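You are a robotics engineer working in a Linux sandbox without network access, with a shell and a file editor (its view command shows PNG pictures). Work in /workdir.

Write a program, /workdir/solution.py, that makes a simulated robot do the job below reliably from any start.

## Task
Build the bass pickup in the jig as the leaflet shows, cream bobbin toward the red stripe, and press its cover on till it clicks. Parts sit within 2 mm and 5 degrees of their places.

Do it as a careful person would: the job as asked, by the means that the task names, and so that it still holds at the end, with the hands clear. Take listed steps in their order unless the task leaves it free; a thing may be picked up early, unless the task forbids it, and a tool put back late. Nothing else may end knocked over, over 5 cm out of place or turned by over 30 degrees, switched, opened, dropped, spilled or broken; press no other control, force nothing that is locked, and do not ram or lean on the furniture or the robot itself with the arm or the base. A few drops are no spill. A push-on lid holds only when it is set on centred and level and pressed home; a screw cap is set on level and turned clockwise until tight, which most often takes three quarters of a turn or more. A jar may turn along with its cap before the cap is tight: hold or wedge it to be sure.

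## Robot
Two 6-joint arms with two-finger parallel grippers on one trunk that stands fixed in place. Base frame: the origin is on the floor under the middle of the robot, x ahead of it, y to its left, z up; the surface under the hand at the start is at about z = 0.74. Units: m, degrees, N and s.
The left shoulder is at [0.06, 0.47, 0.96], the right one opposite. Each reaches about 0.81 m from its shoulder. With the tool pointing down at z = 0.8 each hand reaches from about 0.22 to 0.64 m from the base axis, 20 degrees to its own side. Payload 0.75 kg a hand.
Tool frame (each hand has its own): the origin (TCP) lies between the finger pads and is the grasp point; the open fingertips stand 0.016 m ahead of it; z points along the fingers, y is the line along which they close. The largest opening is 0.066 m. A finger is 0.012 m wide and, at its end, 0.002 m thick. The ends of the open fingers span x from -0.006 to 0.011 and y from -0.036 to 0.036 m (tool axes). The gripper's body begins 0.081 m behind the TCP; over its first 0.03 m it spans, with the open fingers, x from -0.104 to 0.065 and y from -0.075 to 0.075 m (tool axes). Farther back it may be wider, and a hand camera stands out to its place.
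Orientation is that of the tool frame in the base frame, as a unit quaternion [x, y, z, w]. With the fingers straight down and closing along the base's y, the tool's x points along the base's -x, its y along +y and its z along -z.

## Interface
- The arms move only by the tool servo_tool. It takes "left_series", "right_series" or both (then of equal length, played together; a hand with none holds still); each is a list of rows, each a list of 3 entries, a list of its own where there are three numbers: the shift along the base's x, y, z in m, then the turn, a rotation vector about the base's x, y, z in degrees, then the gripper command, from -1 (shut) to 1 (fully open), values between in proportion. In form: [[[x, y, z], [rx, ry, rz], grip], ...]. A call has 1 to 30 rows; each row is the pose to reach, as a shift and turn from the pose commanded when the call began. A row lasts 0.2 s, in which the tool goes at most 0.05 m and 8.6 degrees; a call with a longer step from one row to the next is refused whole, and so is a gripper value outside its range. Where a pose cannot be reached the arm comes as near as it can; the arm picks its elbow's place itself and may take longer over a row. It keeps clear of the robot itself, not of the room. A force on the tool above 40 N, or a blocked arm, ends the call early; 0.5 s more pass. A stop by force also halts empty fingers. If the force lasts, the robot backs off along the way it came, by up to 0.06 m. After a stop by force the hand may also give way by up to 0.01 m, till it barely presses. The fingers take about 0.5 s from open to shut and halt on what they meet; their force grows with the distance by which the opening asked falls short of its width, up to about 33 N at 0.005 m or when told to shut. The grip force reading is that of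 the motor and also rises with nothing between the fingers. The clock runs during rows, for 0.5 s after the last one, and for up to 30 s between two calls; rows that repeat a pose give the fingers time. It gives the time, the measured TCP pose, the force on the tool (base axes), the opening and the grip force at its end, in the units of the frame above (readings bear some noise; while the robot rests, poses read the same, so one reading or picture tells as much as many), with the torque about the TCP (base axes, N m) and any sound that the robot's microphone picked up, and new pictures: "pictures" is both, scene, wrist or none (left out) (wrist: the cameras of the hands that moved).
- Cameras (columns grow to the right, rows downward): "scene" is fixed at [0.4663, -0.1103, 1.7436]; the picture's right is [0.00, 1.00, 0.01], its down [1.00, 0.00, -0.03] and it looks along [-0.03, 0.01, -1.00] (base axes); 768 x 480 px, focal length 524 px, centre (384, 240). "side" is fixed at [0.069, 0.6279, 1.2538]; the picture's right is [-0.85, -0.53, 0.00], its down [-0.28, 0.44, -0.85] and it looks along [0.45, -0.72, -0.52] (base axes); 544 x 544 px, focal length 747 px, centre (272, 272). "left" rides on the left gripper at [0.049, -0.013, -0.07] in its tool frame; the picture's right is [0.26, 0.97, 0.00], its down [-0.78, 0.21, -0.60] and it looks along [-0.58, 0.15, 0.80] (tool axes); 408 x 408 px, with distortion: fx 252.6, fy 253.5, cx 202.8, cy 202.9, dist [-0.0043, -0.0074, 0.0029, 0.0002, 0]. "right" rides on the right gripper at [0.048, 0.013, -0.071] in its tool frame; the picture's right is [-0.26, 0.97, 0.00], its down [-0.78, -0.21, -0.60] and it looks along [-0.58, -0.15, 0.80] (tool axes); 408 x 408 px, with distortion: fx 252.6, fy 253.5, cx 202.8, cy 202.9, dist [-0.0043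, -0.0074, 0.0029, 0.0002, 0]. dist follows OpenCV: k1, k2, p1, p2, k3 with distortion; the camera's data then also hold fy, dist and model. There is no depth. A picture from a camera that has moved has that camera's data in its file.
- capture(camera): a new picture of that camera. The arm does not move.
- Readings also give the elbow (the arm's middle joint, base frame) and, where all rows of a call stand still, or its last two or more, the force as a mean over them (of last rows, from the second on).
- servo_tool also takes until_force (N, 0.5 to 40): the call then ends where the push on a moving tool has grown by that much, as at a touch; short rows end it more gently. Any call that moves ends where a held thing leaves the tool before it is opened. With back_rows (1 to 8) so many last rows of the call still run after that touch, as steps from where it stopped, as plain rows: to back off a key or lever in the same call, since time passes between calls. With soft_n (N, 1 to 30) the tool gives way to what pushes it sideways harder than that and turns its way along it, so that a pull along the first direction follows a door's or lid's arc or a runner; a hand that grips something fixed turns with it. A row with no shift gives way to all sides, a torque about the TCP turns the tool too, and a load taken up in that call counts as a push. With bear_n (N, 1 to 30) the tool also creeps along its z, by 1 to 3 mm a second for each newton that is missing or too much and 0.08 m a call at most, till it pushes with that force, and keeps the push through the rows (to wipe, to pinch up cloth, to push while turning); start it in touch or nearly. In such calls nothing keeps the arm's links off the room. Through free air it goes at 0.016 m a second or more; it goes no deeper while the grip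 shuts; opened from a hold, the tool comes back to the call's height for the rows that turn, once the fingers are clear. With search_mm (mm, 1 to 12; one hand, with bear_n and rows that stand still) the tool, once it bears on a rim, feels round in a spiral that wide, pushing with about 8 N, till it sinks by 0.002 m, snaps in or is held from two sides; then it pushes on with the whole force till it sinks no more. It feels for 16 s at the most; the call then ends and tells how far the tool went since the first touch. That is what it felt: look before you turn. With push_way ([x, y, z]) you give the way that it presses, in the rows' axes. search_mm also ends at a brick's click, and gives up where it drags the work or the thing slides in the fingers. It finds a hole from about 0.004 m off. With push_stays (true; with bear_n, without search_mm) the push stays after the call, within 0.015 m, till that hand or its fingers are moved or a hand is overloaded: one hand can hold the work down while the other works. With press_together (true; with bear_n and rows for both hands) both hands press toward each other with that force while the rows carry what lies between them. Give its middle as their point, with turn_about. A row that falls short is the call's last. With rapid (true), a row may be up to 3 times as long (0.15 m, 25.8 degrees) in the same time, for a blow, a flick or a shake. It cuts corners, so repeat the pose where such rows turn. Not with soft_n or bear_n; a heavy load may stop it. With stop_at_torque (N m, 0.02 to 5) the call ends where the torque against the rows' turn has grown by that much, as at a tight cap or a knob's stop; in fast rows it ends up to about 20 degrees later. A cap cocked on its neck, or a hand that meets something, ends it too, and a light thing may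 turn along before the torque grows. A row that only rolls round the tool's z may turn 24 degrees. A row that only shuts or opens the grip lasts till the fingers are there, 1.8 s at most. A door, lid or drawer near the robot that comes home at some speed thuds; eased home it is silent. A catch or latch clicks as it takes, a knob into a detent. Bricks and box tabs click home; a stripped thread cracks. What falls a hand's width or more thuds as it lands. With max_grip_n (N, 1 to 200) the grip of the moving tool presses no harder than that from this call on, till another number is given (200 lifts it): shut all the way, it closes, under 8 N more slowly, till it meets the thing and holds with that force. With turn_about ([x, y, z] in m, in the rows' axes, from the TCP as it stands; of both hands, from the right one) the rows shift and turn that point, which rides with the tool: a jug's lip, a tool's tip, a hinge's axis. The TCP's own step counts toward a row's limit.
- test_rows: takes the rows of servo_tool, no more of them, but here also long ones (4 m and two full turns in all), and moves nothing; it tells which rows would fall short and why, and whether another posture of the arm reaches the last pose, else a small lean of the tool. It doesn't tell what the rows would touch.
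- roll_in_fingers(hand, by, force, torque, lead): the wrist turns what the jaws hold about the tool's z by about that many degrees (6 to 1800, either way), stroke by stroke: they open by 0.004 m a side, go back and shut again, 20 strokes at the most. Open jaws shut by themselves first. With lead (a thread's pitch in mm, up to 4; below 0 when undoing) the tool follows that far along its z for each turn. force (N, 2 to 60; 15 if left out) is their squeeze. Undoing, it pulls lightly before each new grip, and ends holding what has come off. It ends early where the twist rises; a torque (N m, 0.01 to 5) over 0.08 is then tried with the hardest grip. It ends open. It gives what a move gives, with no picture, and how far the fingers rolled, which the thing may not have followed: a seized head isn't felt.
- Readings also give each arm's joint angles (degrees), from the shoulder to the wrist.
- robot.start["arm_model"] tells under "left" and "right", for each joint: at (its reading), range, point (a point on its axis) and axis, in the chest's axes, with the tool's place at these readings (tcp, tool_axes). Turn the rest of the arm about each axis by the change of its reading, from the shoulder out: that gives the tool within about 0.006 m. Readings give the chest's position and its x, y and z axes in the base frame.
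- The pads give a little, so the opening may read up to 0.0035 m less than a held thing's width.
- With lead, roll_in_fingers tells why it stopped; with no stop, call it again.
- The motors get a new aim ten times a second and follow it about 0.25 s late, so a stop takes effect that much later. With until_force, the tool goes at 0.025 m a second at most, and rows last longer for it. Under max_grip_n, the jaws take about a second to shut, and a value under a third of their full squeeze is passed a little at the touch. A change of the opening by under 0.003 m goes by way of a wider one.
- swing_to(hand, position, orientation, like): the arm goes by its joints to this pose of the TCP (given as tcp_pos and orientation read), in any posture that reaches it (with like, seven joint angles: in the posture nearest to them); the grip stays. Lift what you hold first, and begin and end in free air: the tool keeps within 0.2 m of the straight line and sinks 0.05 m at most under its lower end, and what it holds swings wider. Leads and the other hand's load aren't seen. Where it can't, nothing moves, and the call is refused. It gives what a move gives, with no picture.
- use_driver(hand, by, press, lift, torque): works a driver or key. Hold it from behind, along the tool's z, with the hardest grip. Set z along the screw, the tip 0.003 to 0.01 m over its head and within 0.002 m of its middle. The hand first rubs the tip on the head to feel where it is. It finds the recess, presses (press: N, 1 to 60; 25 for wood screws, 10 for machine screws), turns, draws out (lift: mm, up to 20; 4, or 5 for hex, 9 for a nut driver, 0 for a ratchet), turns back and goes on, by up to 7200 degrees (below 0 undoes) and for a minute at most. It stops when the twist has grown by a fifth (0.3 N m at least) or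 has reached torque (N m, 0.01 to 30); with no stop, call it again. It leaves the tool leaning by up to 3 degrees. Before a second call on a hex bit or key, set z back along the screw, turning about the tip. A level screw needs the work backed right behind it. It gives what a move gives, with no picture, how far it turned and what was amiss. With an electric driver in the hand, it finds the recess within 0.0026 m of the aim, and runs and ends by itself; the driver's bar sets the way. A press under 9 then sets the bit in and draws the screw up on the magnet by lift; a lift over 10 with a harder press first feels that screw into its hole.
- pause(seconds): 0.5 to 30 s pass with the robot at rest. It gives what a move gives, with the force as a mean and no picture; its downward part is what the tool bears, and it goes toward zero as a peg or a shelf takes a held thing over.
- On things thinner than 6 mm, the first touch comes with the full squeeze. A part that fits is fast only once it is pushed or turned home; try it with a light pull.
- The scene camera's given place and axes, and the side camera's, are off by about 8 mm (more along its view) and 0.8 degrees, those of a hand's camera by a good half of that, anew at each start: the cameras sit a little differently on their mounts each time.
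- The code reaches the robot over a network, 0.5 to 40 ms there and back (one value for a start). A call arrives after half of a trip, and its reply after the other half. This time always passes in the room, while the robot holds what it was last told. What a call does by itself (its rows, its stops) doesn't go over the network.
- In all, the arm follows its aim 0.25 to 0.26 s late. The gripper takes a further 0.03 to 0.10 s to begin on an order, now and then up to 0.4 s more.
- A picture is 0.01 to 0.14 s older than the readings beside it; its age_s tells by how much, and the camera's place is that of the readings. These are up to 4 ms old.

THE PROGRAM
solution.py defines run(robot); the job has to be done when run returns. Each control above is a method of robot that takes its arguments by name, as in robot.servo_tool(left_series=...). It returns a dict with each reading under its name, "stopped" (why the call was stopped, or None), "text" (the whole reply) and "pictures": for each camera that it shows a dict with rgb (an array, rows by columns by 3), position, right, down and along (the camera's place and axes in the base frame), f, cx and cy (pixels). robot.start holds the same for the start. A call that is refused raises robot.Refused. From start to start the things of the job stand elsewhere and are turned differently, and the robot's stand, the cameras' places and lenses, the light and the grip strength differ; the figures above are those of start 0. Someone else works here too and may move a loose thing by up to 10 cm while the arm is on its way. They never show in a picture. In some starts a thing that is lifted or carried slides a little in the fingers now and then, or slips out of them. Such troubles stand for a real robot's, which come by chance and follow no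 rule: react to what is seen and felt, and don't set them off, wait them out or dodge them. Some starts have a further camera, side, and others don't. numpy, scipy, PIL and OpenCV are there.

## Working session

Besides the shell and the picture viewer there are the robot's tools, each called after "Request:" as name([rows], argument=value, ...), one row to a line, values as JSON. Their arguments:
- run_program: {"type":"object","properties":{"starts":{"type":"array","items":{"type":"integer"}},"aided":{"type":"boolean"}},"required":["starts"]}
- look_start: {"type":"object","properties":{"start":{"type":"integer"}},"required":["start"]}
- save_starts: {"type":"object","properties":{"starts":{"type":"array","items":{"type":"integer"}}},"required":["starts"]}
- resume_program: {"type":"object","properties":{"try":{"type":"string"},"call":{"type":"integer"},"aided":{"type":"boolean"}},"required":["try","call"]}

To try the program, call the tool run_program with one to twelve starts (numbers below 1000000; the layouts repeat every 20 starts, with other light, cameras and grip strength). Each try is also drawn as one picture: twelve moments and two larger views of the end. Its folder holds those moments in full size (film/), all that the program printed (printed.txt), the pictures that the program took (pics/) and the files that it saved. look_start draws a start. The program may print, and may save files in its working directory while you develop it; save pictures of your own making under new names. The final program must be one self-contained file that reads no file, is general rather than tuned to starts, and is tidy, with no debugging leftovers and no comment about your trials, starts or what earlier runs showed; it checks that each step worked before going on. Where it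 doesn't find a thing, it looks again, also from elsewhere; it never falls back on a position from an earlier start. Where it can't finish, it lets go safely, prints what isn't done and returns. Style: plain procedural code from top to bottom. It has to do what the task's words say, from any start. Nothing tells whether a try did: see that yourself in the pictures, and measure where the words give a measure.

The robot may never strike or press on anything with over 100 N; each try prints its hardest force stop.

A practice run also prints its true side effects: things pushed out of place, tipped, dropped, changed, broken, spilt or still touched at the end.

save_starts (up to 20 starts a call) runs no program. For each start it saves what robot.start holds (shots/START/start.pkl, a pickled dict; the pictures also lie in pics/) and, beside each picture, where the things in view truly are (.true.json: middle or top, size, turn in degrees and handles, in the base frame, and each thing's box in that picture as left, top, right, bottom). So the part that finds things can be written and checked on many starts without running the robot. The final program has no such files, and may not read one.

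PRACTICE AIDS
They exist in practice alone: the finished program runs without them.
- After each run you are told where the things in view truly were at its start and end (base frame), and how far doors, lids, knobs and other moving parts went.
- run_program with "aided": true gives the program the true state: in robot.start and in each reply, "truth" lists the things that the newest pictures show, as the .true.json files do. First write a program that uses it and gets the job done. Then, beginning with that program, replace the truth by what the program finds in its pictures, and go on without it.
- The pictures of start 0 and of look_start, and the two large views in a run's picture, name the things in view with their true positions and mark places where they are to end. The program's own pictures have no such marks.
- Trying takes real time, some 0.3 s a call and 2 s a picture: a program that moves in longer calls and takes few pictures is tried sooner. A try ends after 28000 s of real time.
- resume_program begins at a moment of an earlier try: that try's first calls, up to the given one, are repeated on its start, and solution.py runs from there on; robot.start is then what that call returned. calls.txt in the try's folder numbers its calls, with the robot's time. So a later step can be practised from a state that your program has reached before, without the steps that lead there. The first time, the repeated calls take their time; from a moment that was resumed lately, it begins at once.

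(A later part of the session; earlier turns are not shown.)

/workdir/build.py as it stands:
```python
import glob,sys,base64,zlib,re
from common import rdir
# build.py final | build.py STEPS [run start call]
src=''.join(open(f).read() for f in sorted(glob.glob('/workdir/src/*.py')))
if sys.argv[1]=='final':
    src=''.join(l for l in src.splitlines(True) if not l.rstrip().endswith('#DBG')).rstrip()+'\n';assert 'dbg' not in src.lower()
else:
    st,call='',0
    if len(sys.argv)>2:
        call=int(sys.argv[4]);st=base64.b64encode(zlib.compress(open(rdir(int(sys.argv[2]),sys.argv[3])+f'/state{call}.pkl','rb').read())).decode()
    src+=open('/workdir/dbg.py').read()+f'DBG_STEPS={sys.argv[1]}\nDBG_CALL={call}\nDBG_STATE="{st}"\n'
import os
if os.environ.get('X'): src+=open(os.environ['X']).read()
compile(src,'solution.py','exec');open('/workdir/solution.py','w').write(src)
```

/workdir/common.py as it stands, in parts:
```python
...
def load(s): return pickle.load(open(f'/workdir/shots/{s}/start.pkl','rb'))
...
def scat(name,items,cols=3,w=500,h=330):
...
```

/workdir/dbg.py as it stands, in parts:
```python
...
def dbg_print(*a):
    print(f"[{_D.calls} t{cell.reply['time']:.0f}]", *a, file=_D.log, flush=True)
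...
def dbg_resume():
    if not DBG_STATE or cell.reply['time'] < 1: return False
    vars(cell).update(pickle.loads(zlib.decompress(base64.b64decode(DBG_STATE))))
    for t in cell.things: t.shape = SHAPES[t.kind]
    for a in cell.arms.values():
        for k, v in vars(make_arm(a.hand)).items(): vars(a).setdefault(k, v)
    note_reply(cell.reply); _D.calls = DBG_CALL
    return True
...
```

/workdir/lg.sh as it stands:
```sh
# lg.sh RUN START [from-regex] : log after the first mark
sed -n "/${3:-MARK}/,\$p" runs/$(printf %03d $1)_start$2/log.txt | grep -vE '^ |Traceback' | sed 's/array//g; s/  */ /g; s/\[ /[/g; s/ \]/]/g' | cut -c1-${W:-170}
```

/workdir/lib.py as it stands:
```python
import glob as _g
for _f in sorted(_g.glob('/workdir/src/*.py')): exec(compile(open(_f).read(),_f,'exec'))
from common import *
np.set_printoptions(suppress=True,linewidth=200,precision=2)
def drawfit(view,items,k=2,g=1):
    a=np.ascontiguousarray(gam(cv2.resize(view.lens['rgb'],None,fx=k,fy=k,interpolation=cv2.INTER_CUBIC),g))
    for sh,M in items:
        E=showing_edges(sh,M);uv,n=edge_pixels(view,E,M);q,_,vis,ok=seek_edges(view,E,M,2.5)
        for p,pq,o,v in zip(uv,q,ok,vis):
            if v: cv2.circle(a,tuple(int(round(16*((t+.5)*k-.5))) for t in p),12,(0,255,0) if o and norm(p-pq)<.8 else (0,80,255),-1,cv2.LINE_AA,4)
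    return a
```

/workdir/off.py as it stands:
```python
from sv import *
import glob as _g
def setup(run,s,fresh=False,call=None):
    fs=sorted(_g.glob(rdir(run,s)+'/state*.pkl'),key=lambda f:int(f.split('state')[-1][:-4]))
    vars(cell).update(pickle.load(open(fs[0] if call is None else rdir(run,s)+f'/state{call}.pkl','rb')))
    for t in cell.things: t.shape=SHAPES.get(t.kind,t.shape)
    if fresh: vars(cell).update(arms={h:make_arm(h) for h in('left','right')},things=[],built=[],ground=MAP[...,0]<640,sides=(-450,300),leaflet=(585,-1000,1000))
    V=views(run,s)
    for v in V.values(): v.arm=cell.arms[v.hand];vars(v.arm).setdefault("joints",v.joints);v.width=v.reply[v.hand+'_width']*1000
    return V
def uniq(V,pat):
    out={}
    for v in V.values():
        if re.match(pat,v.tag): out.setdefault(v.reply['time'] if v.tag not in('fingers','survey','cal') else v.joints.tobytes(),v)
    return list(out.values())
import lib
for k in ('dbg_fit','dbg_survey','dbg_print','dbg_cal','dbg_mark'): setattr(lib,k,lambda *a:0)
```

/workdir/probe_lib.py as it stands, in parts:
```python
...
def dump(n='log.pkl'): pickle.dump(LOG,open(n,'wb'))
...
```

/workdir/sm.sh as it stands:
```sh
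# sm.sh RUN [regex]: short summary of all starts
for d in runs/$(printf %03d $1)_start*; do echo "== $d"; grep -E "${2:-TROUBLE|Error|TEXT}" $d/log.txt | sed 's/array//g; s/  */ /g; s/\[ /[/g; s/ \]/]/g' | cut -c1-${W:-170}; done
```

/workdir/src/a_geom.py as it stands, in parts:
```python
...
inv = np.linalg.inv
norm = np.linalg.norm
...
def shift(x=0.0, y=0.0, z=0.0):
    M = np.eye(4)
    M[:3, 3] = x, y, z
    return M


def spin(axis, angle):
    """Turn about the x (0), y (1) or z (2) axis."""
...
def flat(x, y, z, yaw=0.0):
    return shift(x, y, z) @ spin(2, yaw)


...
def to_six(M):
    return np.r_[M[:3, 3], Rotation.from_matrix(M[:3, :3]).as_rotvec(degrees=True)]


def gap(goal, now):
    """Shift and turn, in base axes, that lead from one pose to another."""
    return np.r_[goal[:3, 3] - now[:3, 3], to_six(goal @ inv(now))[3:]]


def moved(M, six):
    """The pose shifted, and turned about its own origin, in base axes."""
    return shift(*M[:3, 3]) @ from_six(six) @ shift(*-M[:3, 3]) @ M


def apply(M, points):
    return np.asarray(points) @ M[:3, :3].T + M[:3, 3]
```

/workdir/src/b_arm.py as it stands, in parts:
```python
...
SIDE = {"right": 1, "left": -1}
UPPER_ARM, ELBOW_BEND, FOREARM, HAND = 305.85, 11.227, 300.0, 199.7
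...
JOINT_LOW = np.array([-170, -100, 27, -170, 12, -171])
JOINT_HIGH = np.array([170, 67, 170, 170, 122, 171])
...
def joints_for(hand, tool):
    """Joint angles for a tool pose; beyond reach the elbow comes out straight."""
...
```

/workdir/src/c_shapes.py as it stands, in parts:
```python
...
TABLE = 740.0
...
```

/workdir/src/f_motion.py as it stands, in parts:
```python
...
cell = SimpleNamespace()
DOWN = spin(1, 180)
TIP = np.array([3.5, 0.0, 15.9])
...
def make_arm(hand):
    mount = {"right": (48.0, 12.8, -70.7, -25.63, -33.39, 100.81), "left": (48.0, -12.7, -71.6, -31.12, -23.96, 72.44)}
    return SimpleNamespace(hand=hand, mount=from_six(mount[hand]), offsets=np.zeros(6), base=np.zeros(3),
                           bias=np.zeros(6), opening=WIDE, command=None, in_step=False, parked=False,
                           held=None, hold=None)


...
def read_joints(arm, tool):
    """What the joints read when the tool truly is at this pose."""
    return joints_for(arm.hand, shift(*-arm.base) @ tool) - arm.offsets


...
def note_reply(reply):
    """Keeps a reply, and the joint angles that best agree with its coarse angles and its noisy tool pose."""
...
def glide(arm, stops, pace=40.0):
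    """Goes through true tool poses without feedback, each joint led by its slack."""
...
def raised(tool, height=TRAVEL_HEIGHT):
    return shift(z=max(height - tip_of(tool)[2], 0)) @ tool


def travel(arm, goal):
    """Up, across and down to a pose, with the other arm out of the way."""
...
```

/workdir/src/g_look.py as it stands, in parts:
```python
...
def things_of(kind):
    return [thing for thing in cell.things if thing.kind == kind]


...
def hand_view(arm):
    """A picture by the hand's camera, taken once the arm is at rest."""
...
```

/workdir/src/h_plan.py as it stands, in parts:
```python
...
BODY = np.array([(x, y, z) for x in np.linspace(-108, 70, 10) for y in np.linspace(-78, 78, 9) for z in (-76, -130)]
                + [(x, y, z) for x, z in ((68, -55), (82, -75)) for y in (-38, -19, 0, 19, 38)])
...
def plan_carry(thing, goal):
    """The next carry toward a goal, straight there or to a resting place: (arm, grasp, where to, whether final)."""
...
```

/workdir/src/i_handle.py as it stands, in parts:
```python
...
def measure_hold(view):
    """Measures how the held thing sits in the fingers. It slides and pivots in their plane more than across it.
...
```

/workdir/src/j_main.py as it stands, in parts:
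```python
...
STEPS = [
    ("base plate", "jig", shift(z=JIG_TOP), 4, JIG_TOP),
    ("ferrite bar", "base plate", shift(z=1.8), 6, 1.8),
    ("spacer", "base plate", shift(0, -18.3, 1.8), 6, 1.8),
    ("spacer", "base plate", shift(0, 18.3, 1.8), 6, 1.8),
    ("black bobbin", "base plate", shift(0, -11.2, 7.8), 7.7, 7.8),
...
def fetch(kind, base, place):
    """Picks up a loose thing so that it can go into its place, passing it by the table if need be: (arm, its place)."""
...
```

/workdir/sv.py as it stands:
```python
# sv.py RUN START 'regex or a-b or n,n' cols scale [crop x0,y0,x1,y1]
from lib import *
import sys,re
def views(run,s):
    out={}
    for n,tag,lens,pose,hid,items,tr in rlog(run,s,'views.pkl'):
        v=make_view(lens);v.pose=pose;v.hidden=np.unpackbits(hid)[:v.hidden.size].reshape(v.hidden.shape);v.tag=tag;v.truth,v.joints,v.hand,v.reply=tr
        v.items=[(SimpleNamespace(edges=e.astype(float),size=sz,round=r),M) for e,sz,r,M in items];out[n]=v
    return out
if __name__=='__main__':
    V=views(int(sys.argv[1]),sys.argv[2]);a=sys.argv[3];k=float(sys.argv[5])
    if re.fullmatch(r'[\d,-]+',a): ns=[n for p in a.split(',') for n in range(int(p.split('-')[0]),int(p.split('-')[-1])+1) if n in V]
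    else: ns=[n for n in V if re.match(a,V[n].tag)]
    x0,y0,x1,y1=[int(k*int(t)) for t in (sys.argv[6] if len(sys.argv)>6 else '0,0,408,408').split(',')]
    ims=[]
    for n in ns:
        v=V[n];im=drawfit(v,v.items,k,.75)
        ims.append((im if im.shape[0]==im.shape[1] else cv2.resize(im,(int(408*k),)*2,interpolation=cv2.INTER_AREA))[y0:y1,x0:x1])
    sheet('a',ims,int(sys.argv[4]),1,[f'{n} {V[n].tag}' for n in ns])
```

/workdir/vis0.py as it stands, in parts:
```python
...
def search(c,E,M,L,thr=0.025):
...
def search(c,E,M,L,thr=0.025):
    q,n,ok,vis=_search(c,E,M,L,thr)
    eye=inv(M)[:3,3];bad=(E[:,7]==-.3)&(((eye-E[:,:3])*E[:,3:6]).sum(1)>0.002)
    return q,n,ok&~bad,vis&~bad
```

View /workdir/runs/024_start1/film.png

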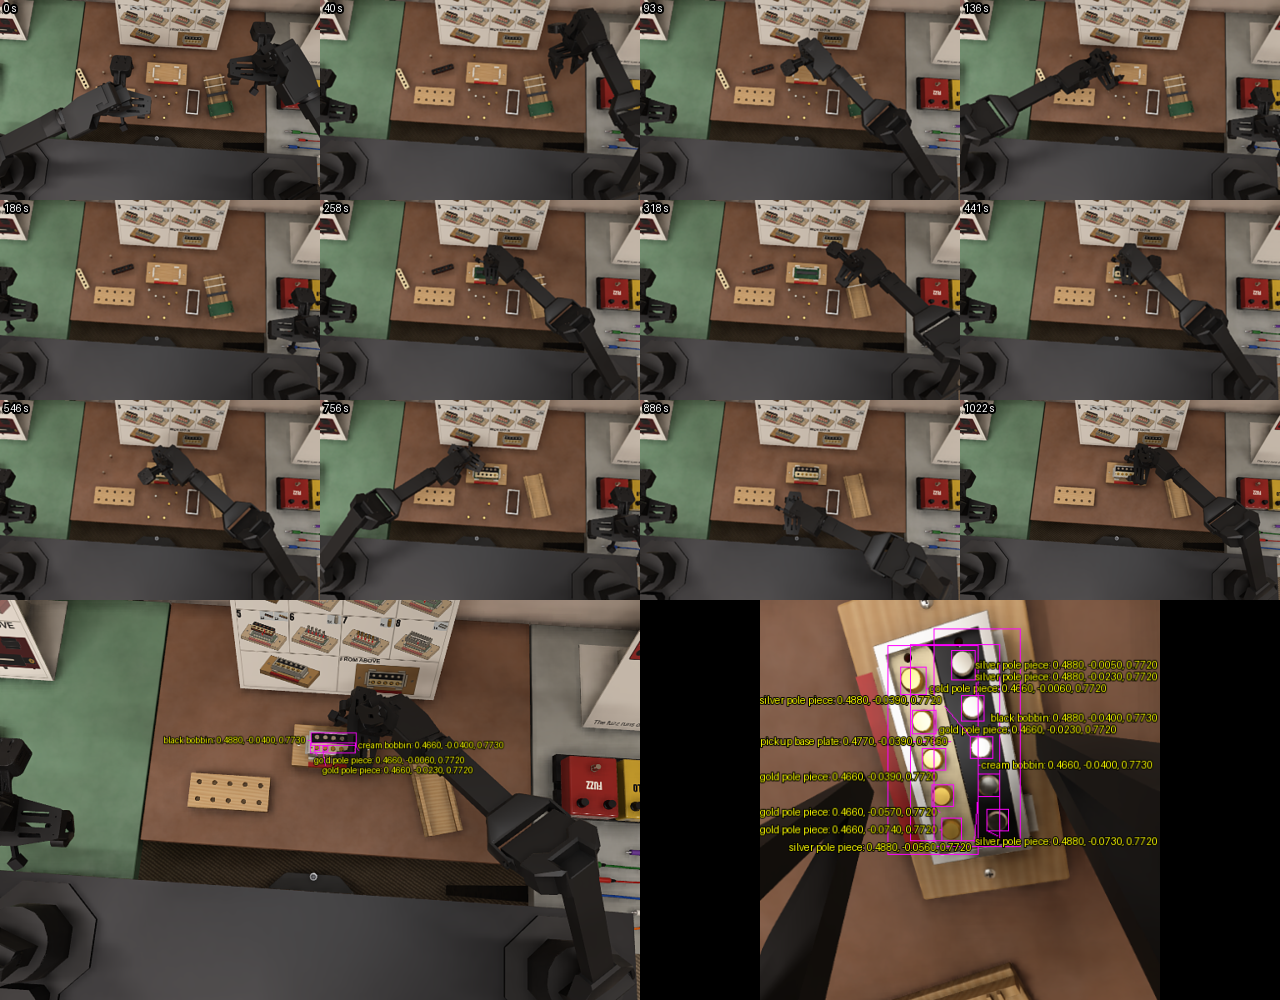

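```bash
cd /workdir && W=110 ./lg.sh 24 1 'MARK cover' | sed -n '/#206/,$p' | grep -v own | cut -d']' -f2- | sed -n '8,60p'; W=150 ./lg.sh 24 3 | grep -v ' st ' | grep -v 'survey 0/0'; for s in 11 13; do W=130 ./lg.sh 24 $s | grep -B3 -m1 TROUBLE; done
```

```text
 st [0.04 0.06 1.73 -0.02 -0.07 -0.05] z42.4 lead [-3.11 -0.3] Fz -2.5
 st [0.59 0.65 1.01 0.28 -0.36 -0.06] z39.9 lead [-0.35 0.73] Fz 9.2
 st [0.39 0.4 -1.41 0.21 -0.31 -0.04] z39.8 lead [-0.34 0.57] Fz 10.7
 st [0.22 -0.08 -1.56 0.11 -0.19 -0.06] z39.9 lead [-0.09 0.65] Fz 10.6
 st [-0.14 -0.48 -1.3 -0.06 -0.03 -0.03] z39.7 lead [0.16 0.68] Fz 15.9
 st [-0.01 -0.45 -1.73 0. -0.1 -0.04] z39.9 lead [0.41 -0.11] Fz 9.9
 st [-0.1 -0.53 -1.28 -0.01 -0.09 -0.04] z39.7 lead [0.66 0.72] Fz 16.7
 st [-0.25 -0.68 -1.4 -0.05 -0.05 -0.04] z39.6 lead [0.91 0.82] Fz 18.5
 st [-0.13 -0.56 -1.51 -0.06 -0.03 -0.03] z39.6 lead [1.16 0.89] Fz 16.0
 st [-0.22 -0.58 -1.51 0.18 -0.3 -0.] z39.6 lead [1.41 0.11] Fz 20.8
 st [-0.16 -0.61 -1.42 0.11 -0.21 0.01] z39.5 lead [1.66 1.37] Fz 21.4
 st [-0.52 -0.78 -1.31 0.04 -0.14 0.03] z39.3 lead [1.91 1.31] Fz 24.8
 st [-0.66 -0.86 -1.3 0.01 -0.08 0.03] z39.1 lead [2.16 1.41] Fz 32.3
 st [-0.59 -0.78 -1.57 -0.03 -0.04 0.04] z39.2 lead [2.41 1.48] Fz 28.1
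 st [-0.58 -0.78 -1.41 -0.02 -0.04 0.04] z39.1 lead [2.66 1.45] Fz 29.4
 st [-0.66 -0.9 -1.32 -0.23 0.16 0.01] z38.9 lead [2.91 1.51] Fz 37.2
 st [-0.57 -0.8 -1.79 -0.06 -0.03 -0.03] z39.2 lead [3. 0.51] Fz 27.3
 pressed -1.1825377766012934
 st [0.13 0.26 -0.62 -0.17 0.18 0.06] z39.8 lead [-1.15 0.6] Fz 9.6
 #208 track 100/107 [0.28 -0.07 -0.08 0.09 0.01 -0.]
 #209 seated cover 180/184 [0.24 -0.42 -0.13 0.46 0.1 0.06]
 result True 0.6952927267742485 -0.12831911463995382
 MARK end
[87 t165] MARK base plate
[87 t165] plan base plate 2.5 right [3. 0. 16. 0. -0. 0.] [478. -86. 758. 0. 0. -90.] True
[91 t197] #87 locate base plate 138/144 [-0.29 0.07 0.19 -0.01 -0.02 -0.03]
[101 t206] gripped 48.0 20.9 [-0.09 0.6 1.11 0.29 -0.02 0.02]
[103 t209] TEXT stopped in row 8 (right hand): the held thing left the tool; the commanded pose is now the measured one ['stopped in row 8 (right hand
[103 t209] TROUBLE the right arm stopped: stopped in row 8 (right hand): the held thing left the tool; the commanded pose is now the measured one
[142 t258] survey cover(371,-128,62):0.98 rack(451,-292,9):0.50 base p(413,-275,82):0.84 cream (471,61,164):0.89 spacer(493,-285,99):0.98 spacer(524,-
[142 t258] MARK base plate
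[142 t258] plan base plate 4.0 right [-3. 0. 16. 0. -0. 180.] [478. -86. 758. 0. 0. 90.] True
[146 t279] #100 locate base plate 128/143 [0.34 -0.06 0.13 -0.01 0.08 -0.16]
[156 t288] gripped 48.0 21.3 [-0.15 -0.15 0.68 -0.05 0.07 -0.03]
[158 t291] TEXT stopped in row 7 (right hand): the held thing left the tool; the commanded pose is now the measured one ['stopped in row 7 (right hand
[158 t291] TROUBLE the right arm stopped: stopped in row 7 (right hand): the held thing left the tool; the commanded pose is now the measured one
[199 t348] survey cover(371,-128,62):0.98 rack(457,-293,9):0.69 base p(460,-205,70):0.69 cream (471,61,164):0.89 spacer(530,-281,99):0.98 spacer(499,-
[199 t348] MARK base plate
[199 t348] plan base plate 2.6 right [-3. 0. 16. 0. -0. 180.] [478. -86. 758. 0. 0. 90.] True
[203 t370] #113 locate base plate 47/146 [-1.82 2.53 0.07 0.01 0.02 -0.27]
[203 t370] TROUBLE the base plate isn't where it was
[243 t426] survey cover(371,-128,62):0.98 rack(457,-293,9):0.69 base p(466,-206,70):0.70 cream (471,61,164):0.89 spacer(530,-281,99):0.98 spacer(499,-
[243 t426] MARK end
[687 t739] MARK silver pole
[687 t739] plan silver pole 1.7 left [-10. 0. 28. -42. 0. 175.] [495. -26. 760. 0. -0. -60.] True
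[692 t754] #164 locate silver pole 30/30 [-0.12 0.52 0. 0. 0. 0.]
[693 t755] TROUBLE the left arm stopped: out of reach
[734 t856] MARK silver pole
[734 t856] plan silver pole 1.7 left [-10. -3. 28. 39. 5. -161.] [488. -54. 761. 0. -0. -60.] True
[739 t866] #165 locate silver pole 30/30 [-0.56 -0.88 -0. -0. 0. 0.]
[740 t868] TROUBLE the left arm stopped: out of reach
```

```bash
cd /workdir && sed -n '100,105p;155,159p' runs/024_start3/calls.txt | cut -c1-300; ls runs/024_start3/film; for r in 23 24; do ./sm.sh $r 'gripped 4[78]'; done; grep -l "left the tool" runs/*/log.txt runs/*/printed.txt
```

```text
100 204.5 s servo_tool
101 205.9 s servo_tool
102 207.2 s servo_tool
103 209.2 s servo_tool
104 209.9 s swing_to
105 213.0 s servo_tool
155 286.8 s servo_tool
156 288.2 s servo_tool
157 289.6 s servo_tool
158 291.4 s servo_tool
159 292.2 s swing_to
00_0s.png
01_20s.png
02_40s.png
03_88s.png
04_106s.png
05_128s.png
06_159s.png
07_214s.png
08_254s.png
09_309s.png
10_368s.png
11_426s.png
== runs/023_start1
[103 t200] gripped 48.099999999999994 24.2 [0.05 0.07 2.33 -0.25 -0.02 0.1]
== runs/023_start11
[87 t172] gripped 48.0 23.7 [-0.22 0.38 1.71 0.17 0.15 0.02]
== runs/023_start13
== runs/023_start3
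[101 t205] gripped 48.0 21.2 [0.24 -0.43 2.31 -0.1 -0.07 0.28]
== runs/024_start1
[101 t200] gripped 48.099999999999994 24.6 [-0.14 -0.16 0.59 -0.01 0.46 -0.25]
[809 t954] gripped 48.300000000000004 24.6 [-0.42 -0.94 -0.56 -0.36 0.15 -0.09]
== runs/024_start11
[87 t171] gripped 48.0 24.4 [0.34 -0.03 1.62 -0.06 0.01 -0.12]
== runs/024_start13
[94 t203] gripped 47.9 24.9 [-0.25 0.78 1.06 -0.08 0.03 0.05]
== runs/024_start3
[101 t206] gripped 48.0 20.9 [-0.09 0.6 1.11 0.29 -0.02 0.02]
[156 t288] gripped 48.0 21.3 [-0.15 -0.15 0.68 -0.05 0.07 -0.03]
runs/016_start17/log.txt
runs/024_start3/log.txt
runs/016_start17/printed.txt
```

View /workdir/runs/024_start3/film.png

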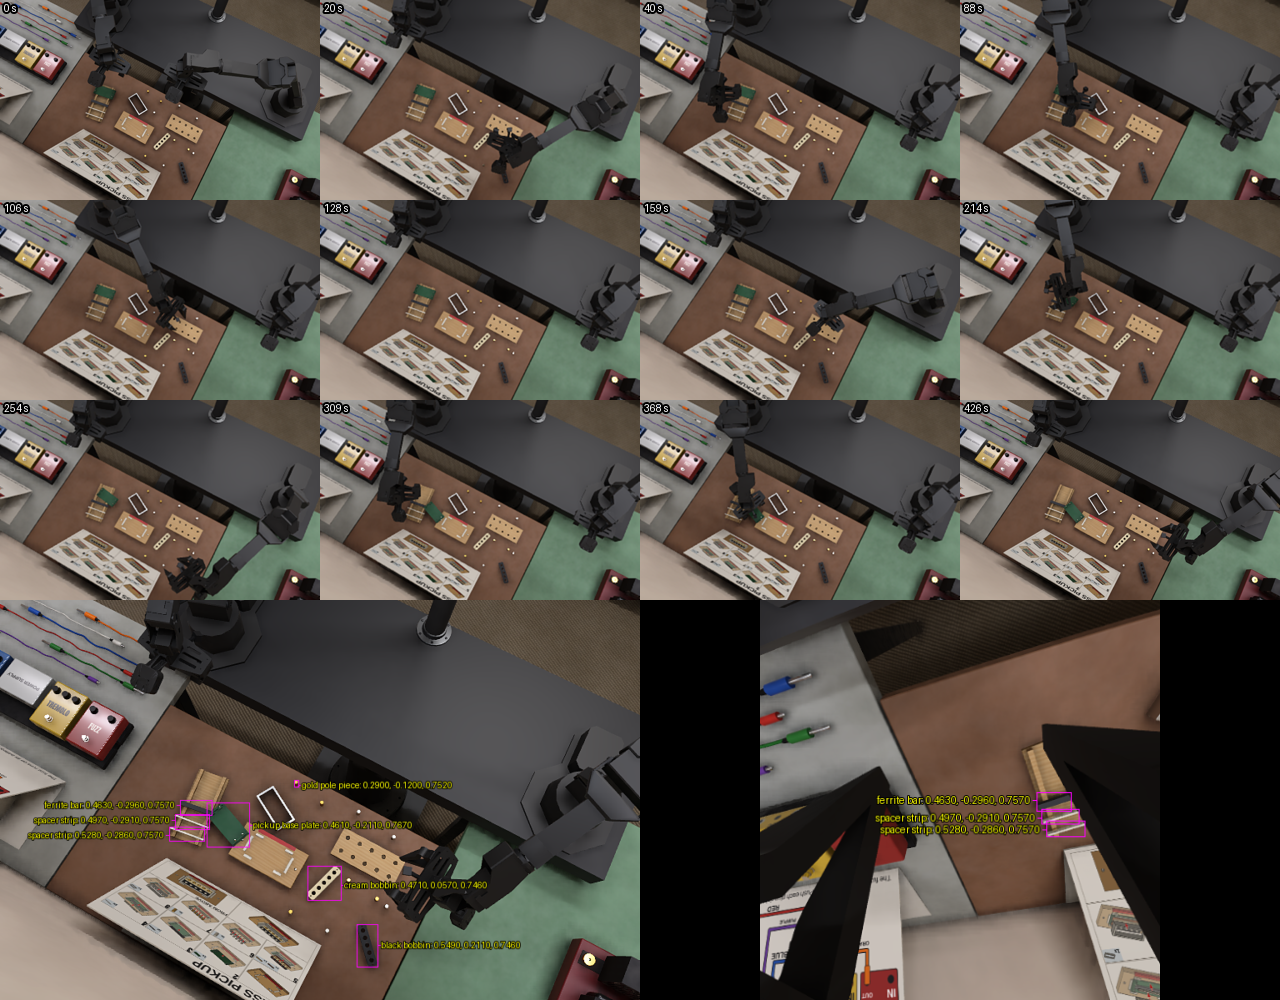

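```bash
cd /workdir && cat > x_a.py <<'E'
def _run(robot):
    vars(cell).update(robot=robot, arms={hand: make_arm(hand) for hand in ("left", "right")})
    note_reply(robot.start); dbg_resume()
    base=things_of('jig')[0]
    arm,end=fetch('base plate',base,STEPS[0][2]);h0=arm.hold
    def chk(t):
        measure_hold(hand_view(arm));dbg_print('CHK',t,arm.width,to_six(inv(h0)@arm.hold))
    chk('lifted')
    for i in range(4):
        glide(arm,[shift(z=14)@arm.tool]);chk('up')
    goal=raised(base.pose@end@inv(arm.hold));start=arm.tool
    for i in range(1,5):
        glide(arm,[moved(start,gap(goal,start)*i/4)]);chk('across')
E
X=x_a.py python build.py 1 24 3 87
```

```text
(no output)
```

Request:
resume_program(try="024_start3", call=87)

```text
start 3: the program ran to its end; ended at 197 s after 34 calls; force stops 0; side effects: none; picture: runs/025_start3/film.png
truly, at the start (base frame, m): pickup base plate middle [0.395, -0.305, 0.762], turned -81.0 degrees; ferrite bar middle [0.456, -0.295, 0.757], turned -81.0 degrees; spacer strip middle [0.491, -0.29, 0.757], turned -81.0 degrees; spacer strip middle [0.522, -0.285, 0.757], turned -81.0 degrees; cream bobbin middle [0.471, 0.057, 0.746], turned -16.0 degrees; gold pole piece middle [0.568, 0.022, 0.752], turned -80.0 degrees; gold pole piece middle [0.29, -0.12, 0.752], turned -165.0 degrees; gold pole piece middle [0.446, 0.183, 0.752], turned 165.0 degrees; gold pole piece middle [0.305, -0.04, 0.752], turned -30.0 degrees; gold pole piece middle [0.439, 0.105, 0.752], turned -60.0 degrees; black bobbin middle [0.549, 0.211, 0.746], turned 44.0 degrees; silver pole piece middle [0.564, 0.116, 0.752], turned -106.0 degrees; silver pole piece middle [0.296, 0.152, 0.752], turned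 -92.0 degrees; silver pole piece middle [0.45, 0.21, 0.752], turned 36.0 degrees; silver pole piece middle [0.282, 0.049, 0.752], turned -101.0 degrees; silver pole piece middle [0.369, -0.041, 0.752], turned 35.0 degrees
truly, at the end (base frame, m): pickup base plate middle [0.423, -0.215, 0.748], turned 20.0 degrees; ferrite bar middle [0.456, -0.295, 0.757], turned -81.0 degrees; spacer strip middle [0.491, -0.29, 0.757], turned -81.0 degrees; spacer strip middle [0.522, -0.285, 0.757], turned -81.0 degrees; cream bobbin middle [0.471, 0.057, 0.746], turned -16.0 degrees; gold pole piece middle [0.568, 0.022, 0.752], turned -80.0 degrees; gold pole piece middle [0.29, -0.12, 0.752], turned -165.0 degrees; gold pole piece middle [0.446, 0.183, 0.752], turned 165.0 degrees; gold pole piece middle [0.305, -0.04, 0.752], turned -30.0 degrees; gold pole piece middle [0.439, 0.105, 0.752], turned -60.0 degrees; black bobbin middle [0.549, 0.211, 0.746], turned 44.0 degrees; silver pole piece middle [0.564, 0.116, 0.752], turned -106.0 degrees; silver pole piece middle [0.296, 0.152, 0.752], turned -92.0 degrees; silver pole piece middle [0.45, 0.21, 0.752], turned 36.0 degrees; silver pole piece middle [0.282, 0.049, 0.752], turned -101.0 degrees; silver pole piece middle [0.369, -0.041, 0.752], turned 35.0 degrees
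^^^^^^^^^^^^^^^^^^^^^^^^^^^^^^^^^^^^^
  File "solution.py", line 652, in glide
    play(arm, poses)
    ~~~~^^^^^^^^^^^^
  File "solution.py", line 618, in play
    raise Trouble(f"the {arm.hand} arm stopped: {cell.reply['stopped'] or 'out of reach'}")
<run_path>.Trouble: the right arm stopped: stopped in row 5 (right hand): the held thing left the tool; the commanded pose is now the measured one
```

```bash
cd /workdir && ./sm.sh 25 'CHK|gripped|TEXT'
```

```text
== runs/025_start3
[1 t165] TEXT None ['taken']
[102 t183] gripped 48.0 20.6 [0.07 -1.15 3.46 -0.14 -0.09 -0.05]
[105 t185] CHK lifted 48.0 [-0.01 0.02 0.02 -0.1 -0.04 -0.01]
[108 t187] CHK up 48.0 [-0.01 0.03 0.06 -0.19 -0.01 -0.03]
[111 t189] CHK up 48.0 [-0.02 0.04 0.05 -0.23 -0.05 -0.02]
[114 t191] CHK up 48.0 [-0.03 0.03 0.02 0.01 -0.09 -0.01]
[117 t193] CHK up 48.0 [-0.04 0.03 -0.06 -0.07 -0.16 -0.]
[120 t196] CHK across 48.0 [-0.08 0.1 -4.08 0.11 0.23 -0.1]
[121 t198] TEXT stopped in row 5 (right hand): the held thing left the tool; the commanded pose is now the measured one ['stopped in row 5 (right hand): the held thing le
```

```bash
cd /workdir && cat > t47.py <<'E'
from off import *
for s,c in ((11,687),(13,734)):
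    V=setup(24,s,call=c)
    base=things_of('black bobbin')[0];st=STEPS[len(cell.built)]
    t=min([t for t in things_of('silver pole') if t.state=='loose'],key=lambda t:norm(gap(t.pose,base.pose)[:2]))
    arm,g,e,f=plan_carry(t,base.pose@st[2])
    print(t.pose[:3,3],[read_joints(arm,shift(z=z)@t.pose@g) for z in(40,17,0)],arm.offsets)
E
python t47.py; W=120 ./lg.sh 24 11 'MARK spacer' | grep -E 'hold|track|gripped' | head -19;  grep -A30 'MARK spacer' runs/024_start11/log.txt | grep -c . ; sed -n '/MARK spacer/,/seated spacer/p' runs/024_start11/log.txt | grep 'own base' | head -11;rm -f v/a.png; python sv.py 24 11 '101-104,117' 5 3.5 90,0,210,120
```

```text
[305.82 199.79 740.  ] [array([-60.9 ,  15.07, 130.54,  50.61,  34.29,  76.46]), array([-60.9 ,  19.18, 130.82,  56.71,  31.64,  69.42]), array([-60.9 ,  22.35, 130.79,  61.79,  30.01,  63.67])] [-0.19  0.08 -0.86 -0.65 -3.02 -0.15]
[291.56 197.   740.  ] [array([-65.28,  17.46, 125.81,  41.05,  40.38,  60.81]), array([-65.28,  21.39, 126.01,  44.73,  37.49,  56.08]), array([-65.28,  24.41, 125.93,  47.74,  35.57,  52.34])] [-0.47  0.58  0.04  2.82 -0.11  3.29]
[178 t260] gripped 2.9 23.8 [0.78 -0.47 0.09 -0.11 -0.26 -0.23]
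[183 t269] #98 hold spacer 40/40 [0.03 -0.31 -0. -0. -0. 0.1]
[183 t269] #99 track 186/210 [0.24 -0.08 0.07 -0.18 -0.03 -0.04]
[190 t274] #100 hold spacer 42/43 [-2.51 -0. -0. -0. -0. -0.02]
[190 t274] #101 track 164/192 [-0.2 0.15 -0.14 -0.03 -0.03 0.02]
[206 t286] #102 hold spacer 40/40 [2.95 0.04 -0. -0.01 -0. -0.71]
[206 t286] #103 track 176/194 [0.13 -0.32 -0.12 -0.05 -0.05 0.06]
[227 t302] #104 hold spacer 40/40 [0.11 -0.04 -0. -0.01 -0. -0.39]
[227 t302] #105 track 165/189 [0.1 0. -0.14 0. 0.05 -0.03]
[252 t321] #106 hold spacer 42/42 [-1.83 -0.04 -0. -0. -0. 0.44]
[252 t321] #107 track 169/191 [-0.08 0.21 -0.14 -0.03 0.06 -0.]
[279 t341] #108 hold spacer 40/40 [1.7 -0.01 -0. -0. -0. -0.52]
[279 t341] #109 track 176/193 [0.22 -0.22 -0.23 0.07 0.04 0.09]
[289 t349] #110 hold spacer 40/40 [0.02 -0.01 -0. -0. -0. 0.]
[289 t349] #111 track 168/191 [-0.21 0.07 -0.13 -0.04 0.01 -0.04]
[307 t362] #112 hold spacer 40/40 [0.12 -0.02 -0. -0. -0. 0.03]
[307 t362] #113 track 163/189 [0.01 -0.33 -0.24 -0.07 0.02 0.03]
[334 t382] #114 hold spacer 40/40 [0.08 -0.05 -0. -0. -0. 0.08]
[334 t382] #115 track 171/188 [0.06 0.11 -0.22 -0.01 0.02 -0.04]
63
[183 t269]    own base plate 61 76 [-0.03 -0.03 -0.02]
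[190 t274]    own base plate 47 66 [-0.05 -0.04 -0.05]
[206 t286]    own base plate 61 74 [-0.   -0.06  0.  ]
[227 t302]    own base plate 54 68 [ 0.05 -0.   -0.03]
[252 t321]    own base plate 56 67 [ 0.01  0.01 -0.03]
[279 t341]    own base plate 57 70 [ 0.01  0.01 -0.02]
[289 t349]    own base plate 54 68 [ 0.04  0.01 -0.03]
[307 t362]    own base plate 52 67 [ 0.01 -0.   -0.02]
[334 t382]    own base plate 53 67 [ 0.04  0.   -0.01]
[364 t407]    own base plate 84 116 [ 0.   -0.02  0.03]
[379 t429]    own base plate 42 51 [-0.    0.    0.03]
```

View /workdir/v/a.png

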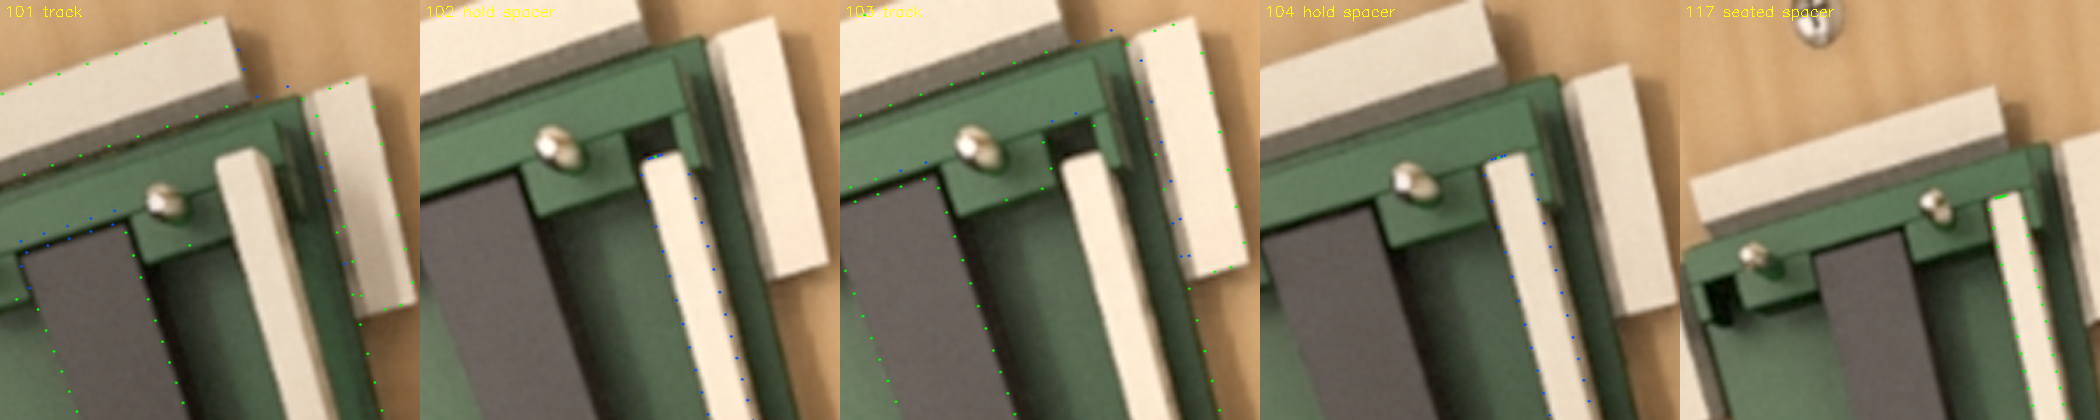

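```bash
cd /workdir && cat > x_a.py <<'E'
def _run(robot):
    vars(cell).update(robot=robot, arms={hand: make_arm(hand) for hand in ("left", "right")})
    note_reply(robot.start); dbg_resume()
    rng=np.random.default_rng(0);out=[]
    for hand,arm in cell.arms.items():
        travel(arm,flat(420,-150*SIDE[hand],850)@DOWN);n=0
        while n<110:
            y=rng.uniform(-100,420)*-SIDE[hand];T=flat(400,y,TABLE+rng.choice([10,40,85]),rng.uniform(-180,180))@spin(1,rng.uniform(-42,38))@DOWN@shift(*-TIP)
            P=[shift(-7*i)@T for i in range(28)]
            J=np.array([joints_for(hand,p) for p in P])
            if (J<JOINT_LOW).any() or (J>JOINT_HIGH).any(): continue
            n+=1
            r=robot.test_rows(**{hand+'_series':[[(w[:3]/1000).tolist(),w[3:].tolist(),1.0] for w in [gap(p,arm.command) for p in P]]})
            out.append((hand,P,r['text']))
    pickle.dump(out,open('rows.pkl','wb'))
E
X=x_a.py python build.py 1 24 3 87
```

```text
(no output)
```

Request:
resume_program(try="024_start3", call=87)

```text
start 3: the program ran to its end; ended at 177 s after 223 calls; force stops 0; side effects: none; picture: runs/026_start3/film.png
truly, at the start (base frame, m): pickup base plate middle [0.395, -0.305, 0.762], turned -81.0 degrees; ferrite bar middle [0.456, -0.295, 0.757], turned -81.0 degrees; spacer strip middle [0.491, -0.29, 0.757], turned -81.0 degrees; spacer strip middle [0.522, -0.285, 0.757], turned -81.0 degrees; cream bobbin middle [0.471, 0.057, 0.746], turned -16.0 degrees; gold pole piece middle [0.568, 0.022, 0.752], turned -80.0 degrees; gold pole piece middle [0.29, -0.12, 0.752], turned -165.0 degrees; gold pole piece middle [0.446, 0.183, 0.752], turned 165.0 degrees; gold pole piece middle [0.305, -0.04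, 0.752], turned -30.0 degrees; gold pole piece middle [0.439, 0.105, 0.752], turned -60.0 degrees; black bobbin middle [0.549, 0.211, 0.746], turned 44.0 degrees; silver pole piece middle [0.564, 0.116, 0.752], turned -106.0 degrees; silver pole piece middle [0.296, 0.152, 0.752], turned -92.0 degrees; silver pole piece middle [0.45, 0.21, 0.752], turned 36.0 degrees; silver pole piece middle [0.282, 0.049, 0.752], turned -101.0 degrees; silver pole piece middle [0.369, -0.041, 0.752], turned 35.0 degrees
truly, at the end (base frame, m): pickup base plate middle [0.395, -0.305, 0.762], turned -81.0 degrees; ferrite bar middle [0.456, -0.295, 0.757], turned -81.0 degrees; spacer strip middle [0.491, -0.29, 0.757], turned -81.0 degrees; spacer strip middle [0.522, -0.285, 0.757], turned -81.0 degrees; cream bobbin middle [0.471, 0.057, 0.746], turned -16.0 degrees; gold pole piece middle [0.568, 0.022, 0.752], turned -80.0 degrees; gold pole piece middle [0.29, -0.12, 0.752], turned -165.0 degrees; gold pole piece middle [0.446, 0.183, 0.752], turned 165.0 degrees; gold pole piece middle [0.305, -0.04, 0.752], turned -30.0 degrees; gold pole piece middle [0.439, 0.105, 0.752], turned -60.0 degrees; black bobbin middle [0.549, 0.211, 0.746], turned 44.0 degrees; silver pole piece middle [0.564, 0.116, 0.752], turned -106.0 degrees; silver pole piece middle [0.296, 0.152, 0.752], turned -92.0 degrees; silver pole piece middle [0.45, 0.21, 0.752], turned 36.0 degrees; silver pole piece middle [0.282, 0.049, 0.752], turned -101.0 degrees; silver pole piece middle [0.369, -0.041, 0.752], turned 35.0 degrees
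```

```bash
cd /workdir && python -c "
import pickle,re,collections
o=pickle.load(open('runs/026_start3/rows.pkl','rb'))
c=collections.Counter(re.sub(r'-?[\d.]+','N',t)[:230] for h,P,t in o)
for k,v in c.most_common(8): print(v,repr(k))
print([t for h,P,t in o if 'short' in t][3][:600])"
```

```text
60 'every row is in reach'
23 "right hand would fall short: row N (row N: the arm would meet the robot's body; short by N m and N degrees; no clear posture reaches the last pose from here; it does with the tool turned by [N, N, N] degrees about the base axes)"
16 "left hand would fall short: row N (row N: the arm would meet the robot's body; short by N m and N degrees; no clear posture reaches the last pose from here; it does with the tool turned by [N, N, N] degrees about the base axes)"
12 "left hand would fall short: row N, N, N, N (row N: the arm would meet the robot's body; short by N m and N degrees; no clear posture reaches the last pose from here)"
12 "right hand would fall short: row N, N, N, N (row N: the arm would meet the robot's body; short by N m and N degrees; no clear posture reaches the last pose from here)"
9 "right hand would fall short: row N, N, N, N, N (row N: the arm would meet the robot's body; short by N m and N degrees; no clear posture reaches the last pose from here)"
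8 "right hand would fall short: row N, N, N, N, N, N (row N: the arm would meet the robot's body; short by N m and N degrees; no clear posture reaches the last pose from here)"
7 "right hand would fall short: row N, N, N (row N: the arm would meet the robot's body; short by N m and N degrees; no clear posture reaches the last pose from here)"
left hand would fall short: row 1, 2, 3, 4, 5, 6, 7, 8, 9, 10, 11, 12, 13, 14, 15, 16, 17, 18, 19, 20, 21, 22, 23, 24, 25, 26, 27, 28 (row 1: joint 6 at its end (1 is at the shoulder); short by 0.014 m and 15.0 degrees; no clear posture reaches the last pose from here)
```

```bash
cd /workdir && cat > t48.py <<'E'
from off import *
o=pickle.load(open('runs/026_start3/rows.pkl','rb'))
B=[];OK=[]
for h,P,t in o:
    m=re.search(r'\(row (\d+): the arm would meet',t)
    if m: B.append((h,P[int(m.group(1))-1]))
    elif 'every' in t: OK.append((h,P[-1]))
    else: print(t[:30],re.search(r'\(row.*?;',t).group(0),joints_for(h,P[0])[[3,4,5]].round(),joints_for(h,P[-1])[[3,4,5]].round()) if len(B)<40 else 0
W=np.array([apply(T,(0,0,-HAND)) for h,T in B]);Wo=np.array([apply(T,(0,0,-HAND)) for h,T in OK])
def low(T):
    p=apply(T,BODY);d=np.maximum(p[:,0]-200,900-p[:,2]);return p[d.argmin()]
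L=np.array([low(T) for h,T in B]);Lo=np.array([low(T) for h,T in OK])
scat('a',[('wrist xz',[(W[:,0],W[:,2]),(Wo[:,0],Wo[:,2])]),('wrist xy',[(W[:,0],abs(W[:,1])),(Wo[:,0],abs(Wo[:,1]))]),('body xz',[(L[:,0],L[:,2]),(Lo[:,0],Lo[:,2])])])
E
rm -f v/a.png; python t48.py
```

```text
left hand would fall short: ro (row 1: joint 6 at its end (1 is at the shoulder); [52. 41. 83.] [49. 52. 59.]
left hand would fall short: ro (row 1: joint 6 at its end (1 is at the shoulder); [ 35.  13. 135.] [72. 21. 73.]
left hand would fall short: ro (row 1: joint 6 at its end (1 is at the shoulder); [ -8. 109. 168.] [-17.  81. 161.]
left hand would fall short: ro (row 1: joint 6 at its end (1 is at the shoulder); [ -5.  61. 164.] [-12.  42. 151.]
left hand would fall short: ro (row 1: joint 6 at its end (1 is at the shoulder); [ 27.  31. 115.] [39. 31. 78.]
left hand would fall short: ro (row 1: joint 4 at its end (1 is at the shoulder); [155.  15.  14.] [128.  34.  -6.]
left hand would fall short: ro (row 1: joint 6 at its end (1 is at the shoulder); [  1.  60. 164.] [  2.  49. 142.]
left hand would fall short: ro (row 1: the arm can't take that pose from this posture; [ 156.   17. -165.] [ 117.   34. -160.]
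left hand would fall short: ro (row 1: joint 6 at its end (1 is at the shoulder); [70. 14. 82.] [84. 24. 31.]
left hand would fall short: ro (row 1: joint 6 at its end (1 is at the shoulder); [55. 33. 86.] [54. 46. 60.]
left hand would fall short: ro (row 1: joint 6 at its end (1 is at the shoulder); [ -1.  59. 170.] [ -3.  44. 150.]
```

View /workdir/v/a.png

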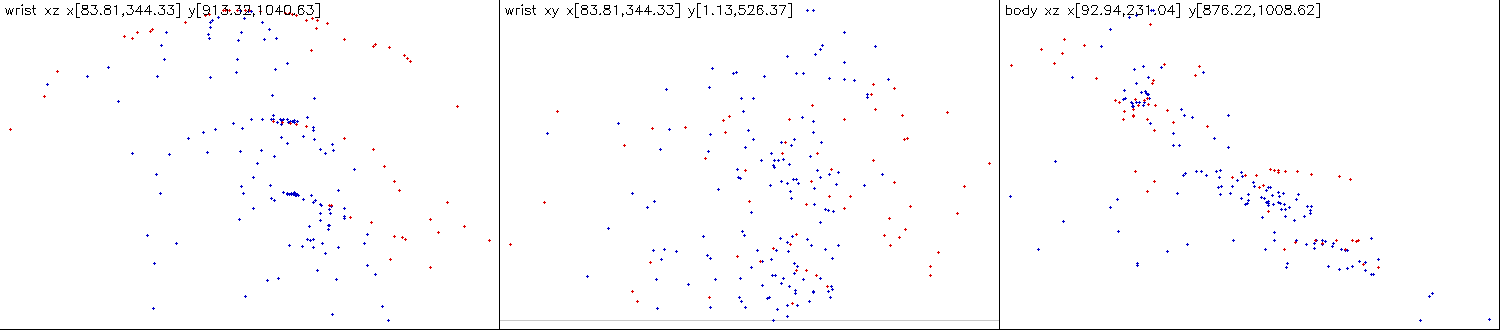

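```bash
cd /workdir && cat >> t48.py <<'E'
mx=np.array([apply(T,BODY)[:,0].min() for h,T in B]);mo=np.array([apply(T,BODY)[:,0].min() for h,T in OK])
print(np.percentile(mx[W[:,0]>172],[0,10,50,90,95,100]),np.sort(W[mx>135,0]),np.sort(mo)[:20])
E
python t48.py | tail -4
```

```text
left hand would fall short: ro (row 1: joint 6 at its end (1 is at the shoulder); [55. 33. 86.] [54. 46. 60.]
left hand would fall short: ro (row 1: joint 6 at its end (1 is at the shoulder); [ -1.  59. 170.] [ -3.  44. 150.]
[ 75.63 103.83 128.97 148.92 157.4  166.96] [174.44 204.86 225.01 227.54 227.55 229.6  231.02 231.06 232.01 234.27 234.4  234.62 235.35 235.48 236.01 236.7  237.22 238.36 238.85 239.47 240.39 242.78 243.3  245.24 245.33 246.23 246.75 248.48
 248.49 249.34 250.6  252.2  252.35 253.23 254.87 255.3  256.59 256.94 256.97 257.99 258.87 260.76 261.94 262.33 276.13 286.  ] [41.01 44.81 46.73 47.44 53.95 71.57 78.5  78.73 80.59 84.87 85.46 86.75 86.98 89.96 92.96 93.   93.45 94.83 97.93 98.39]
```

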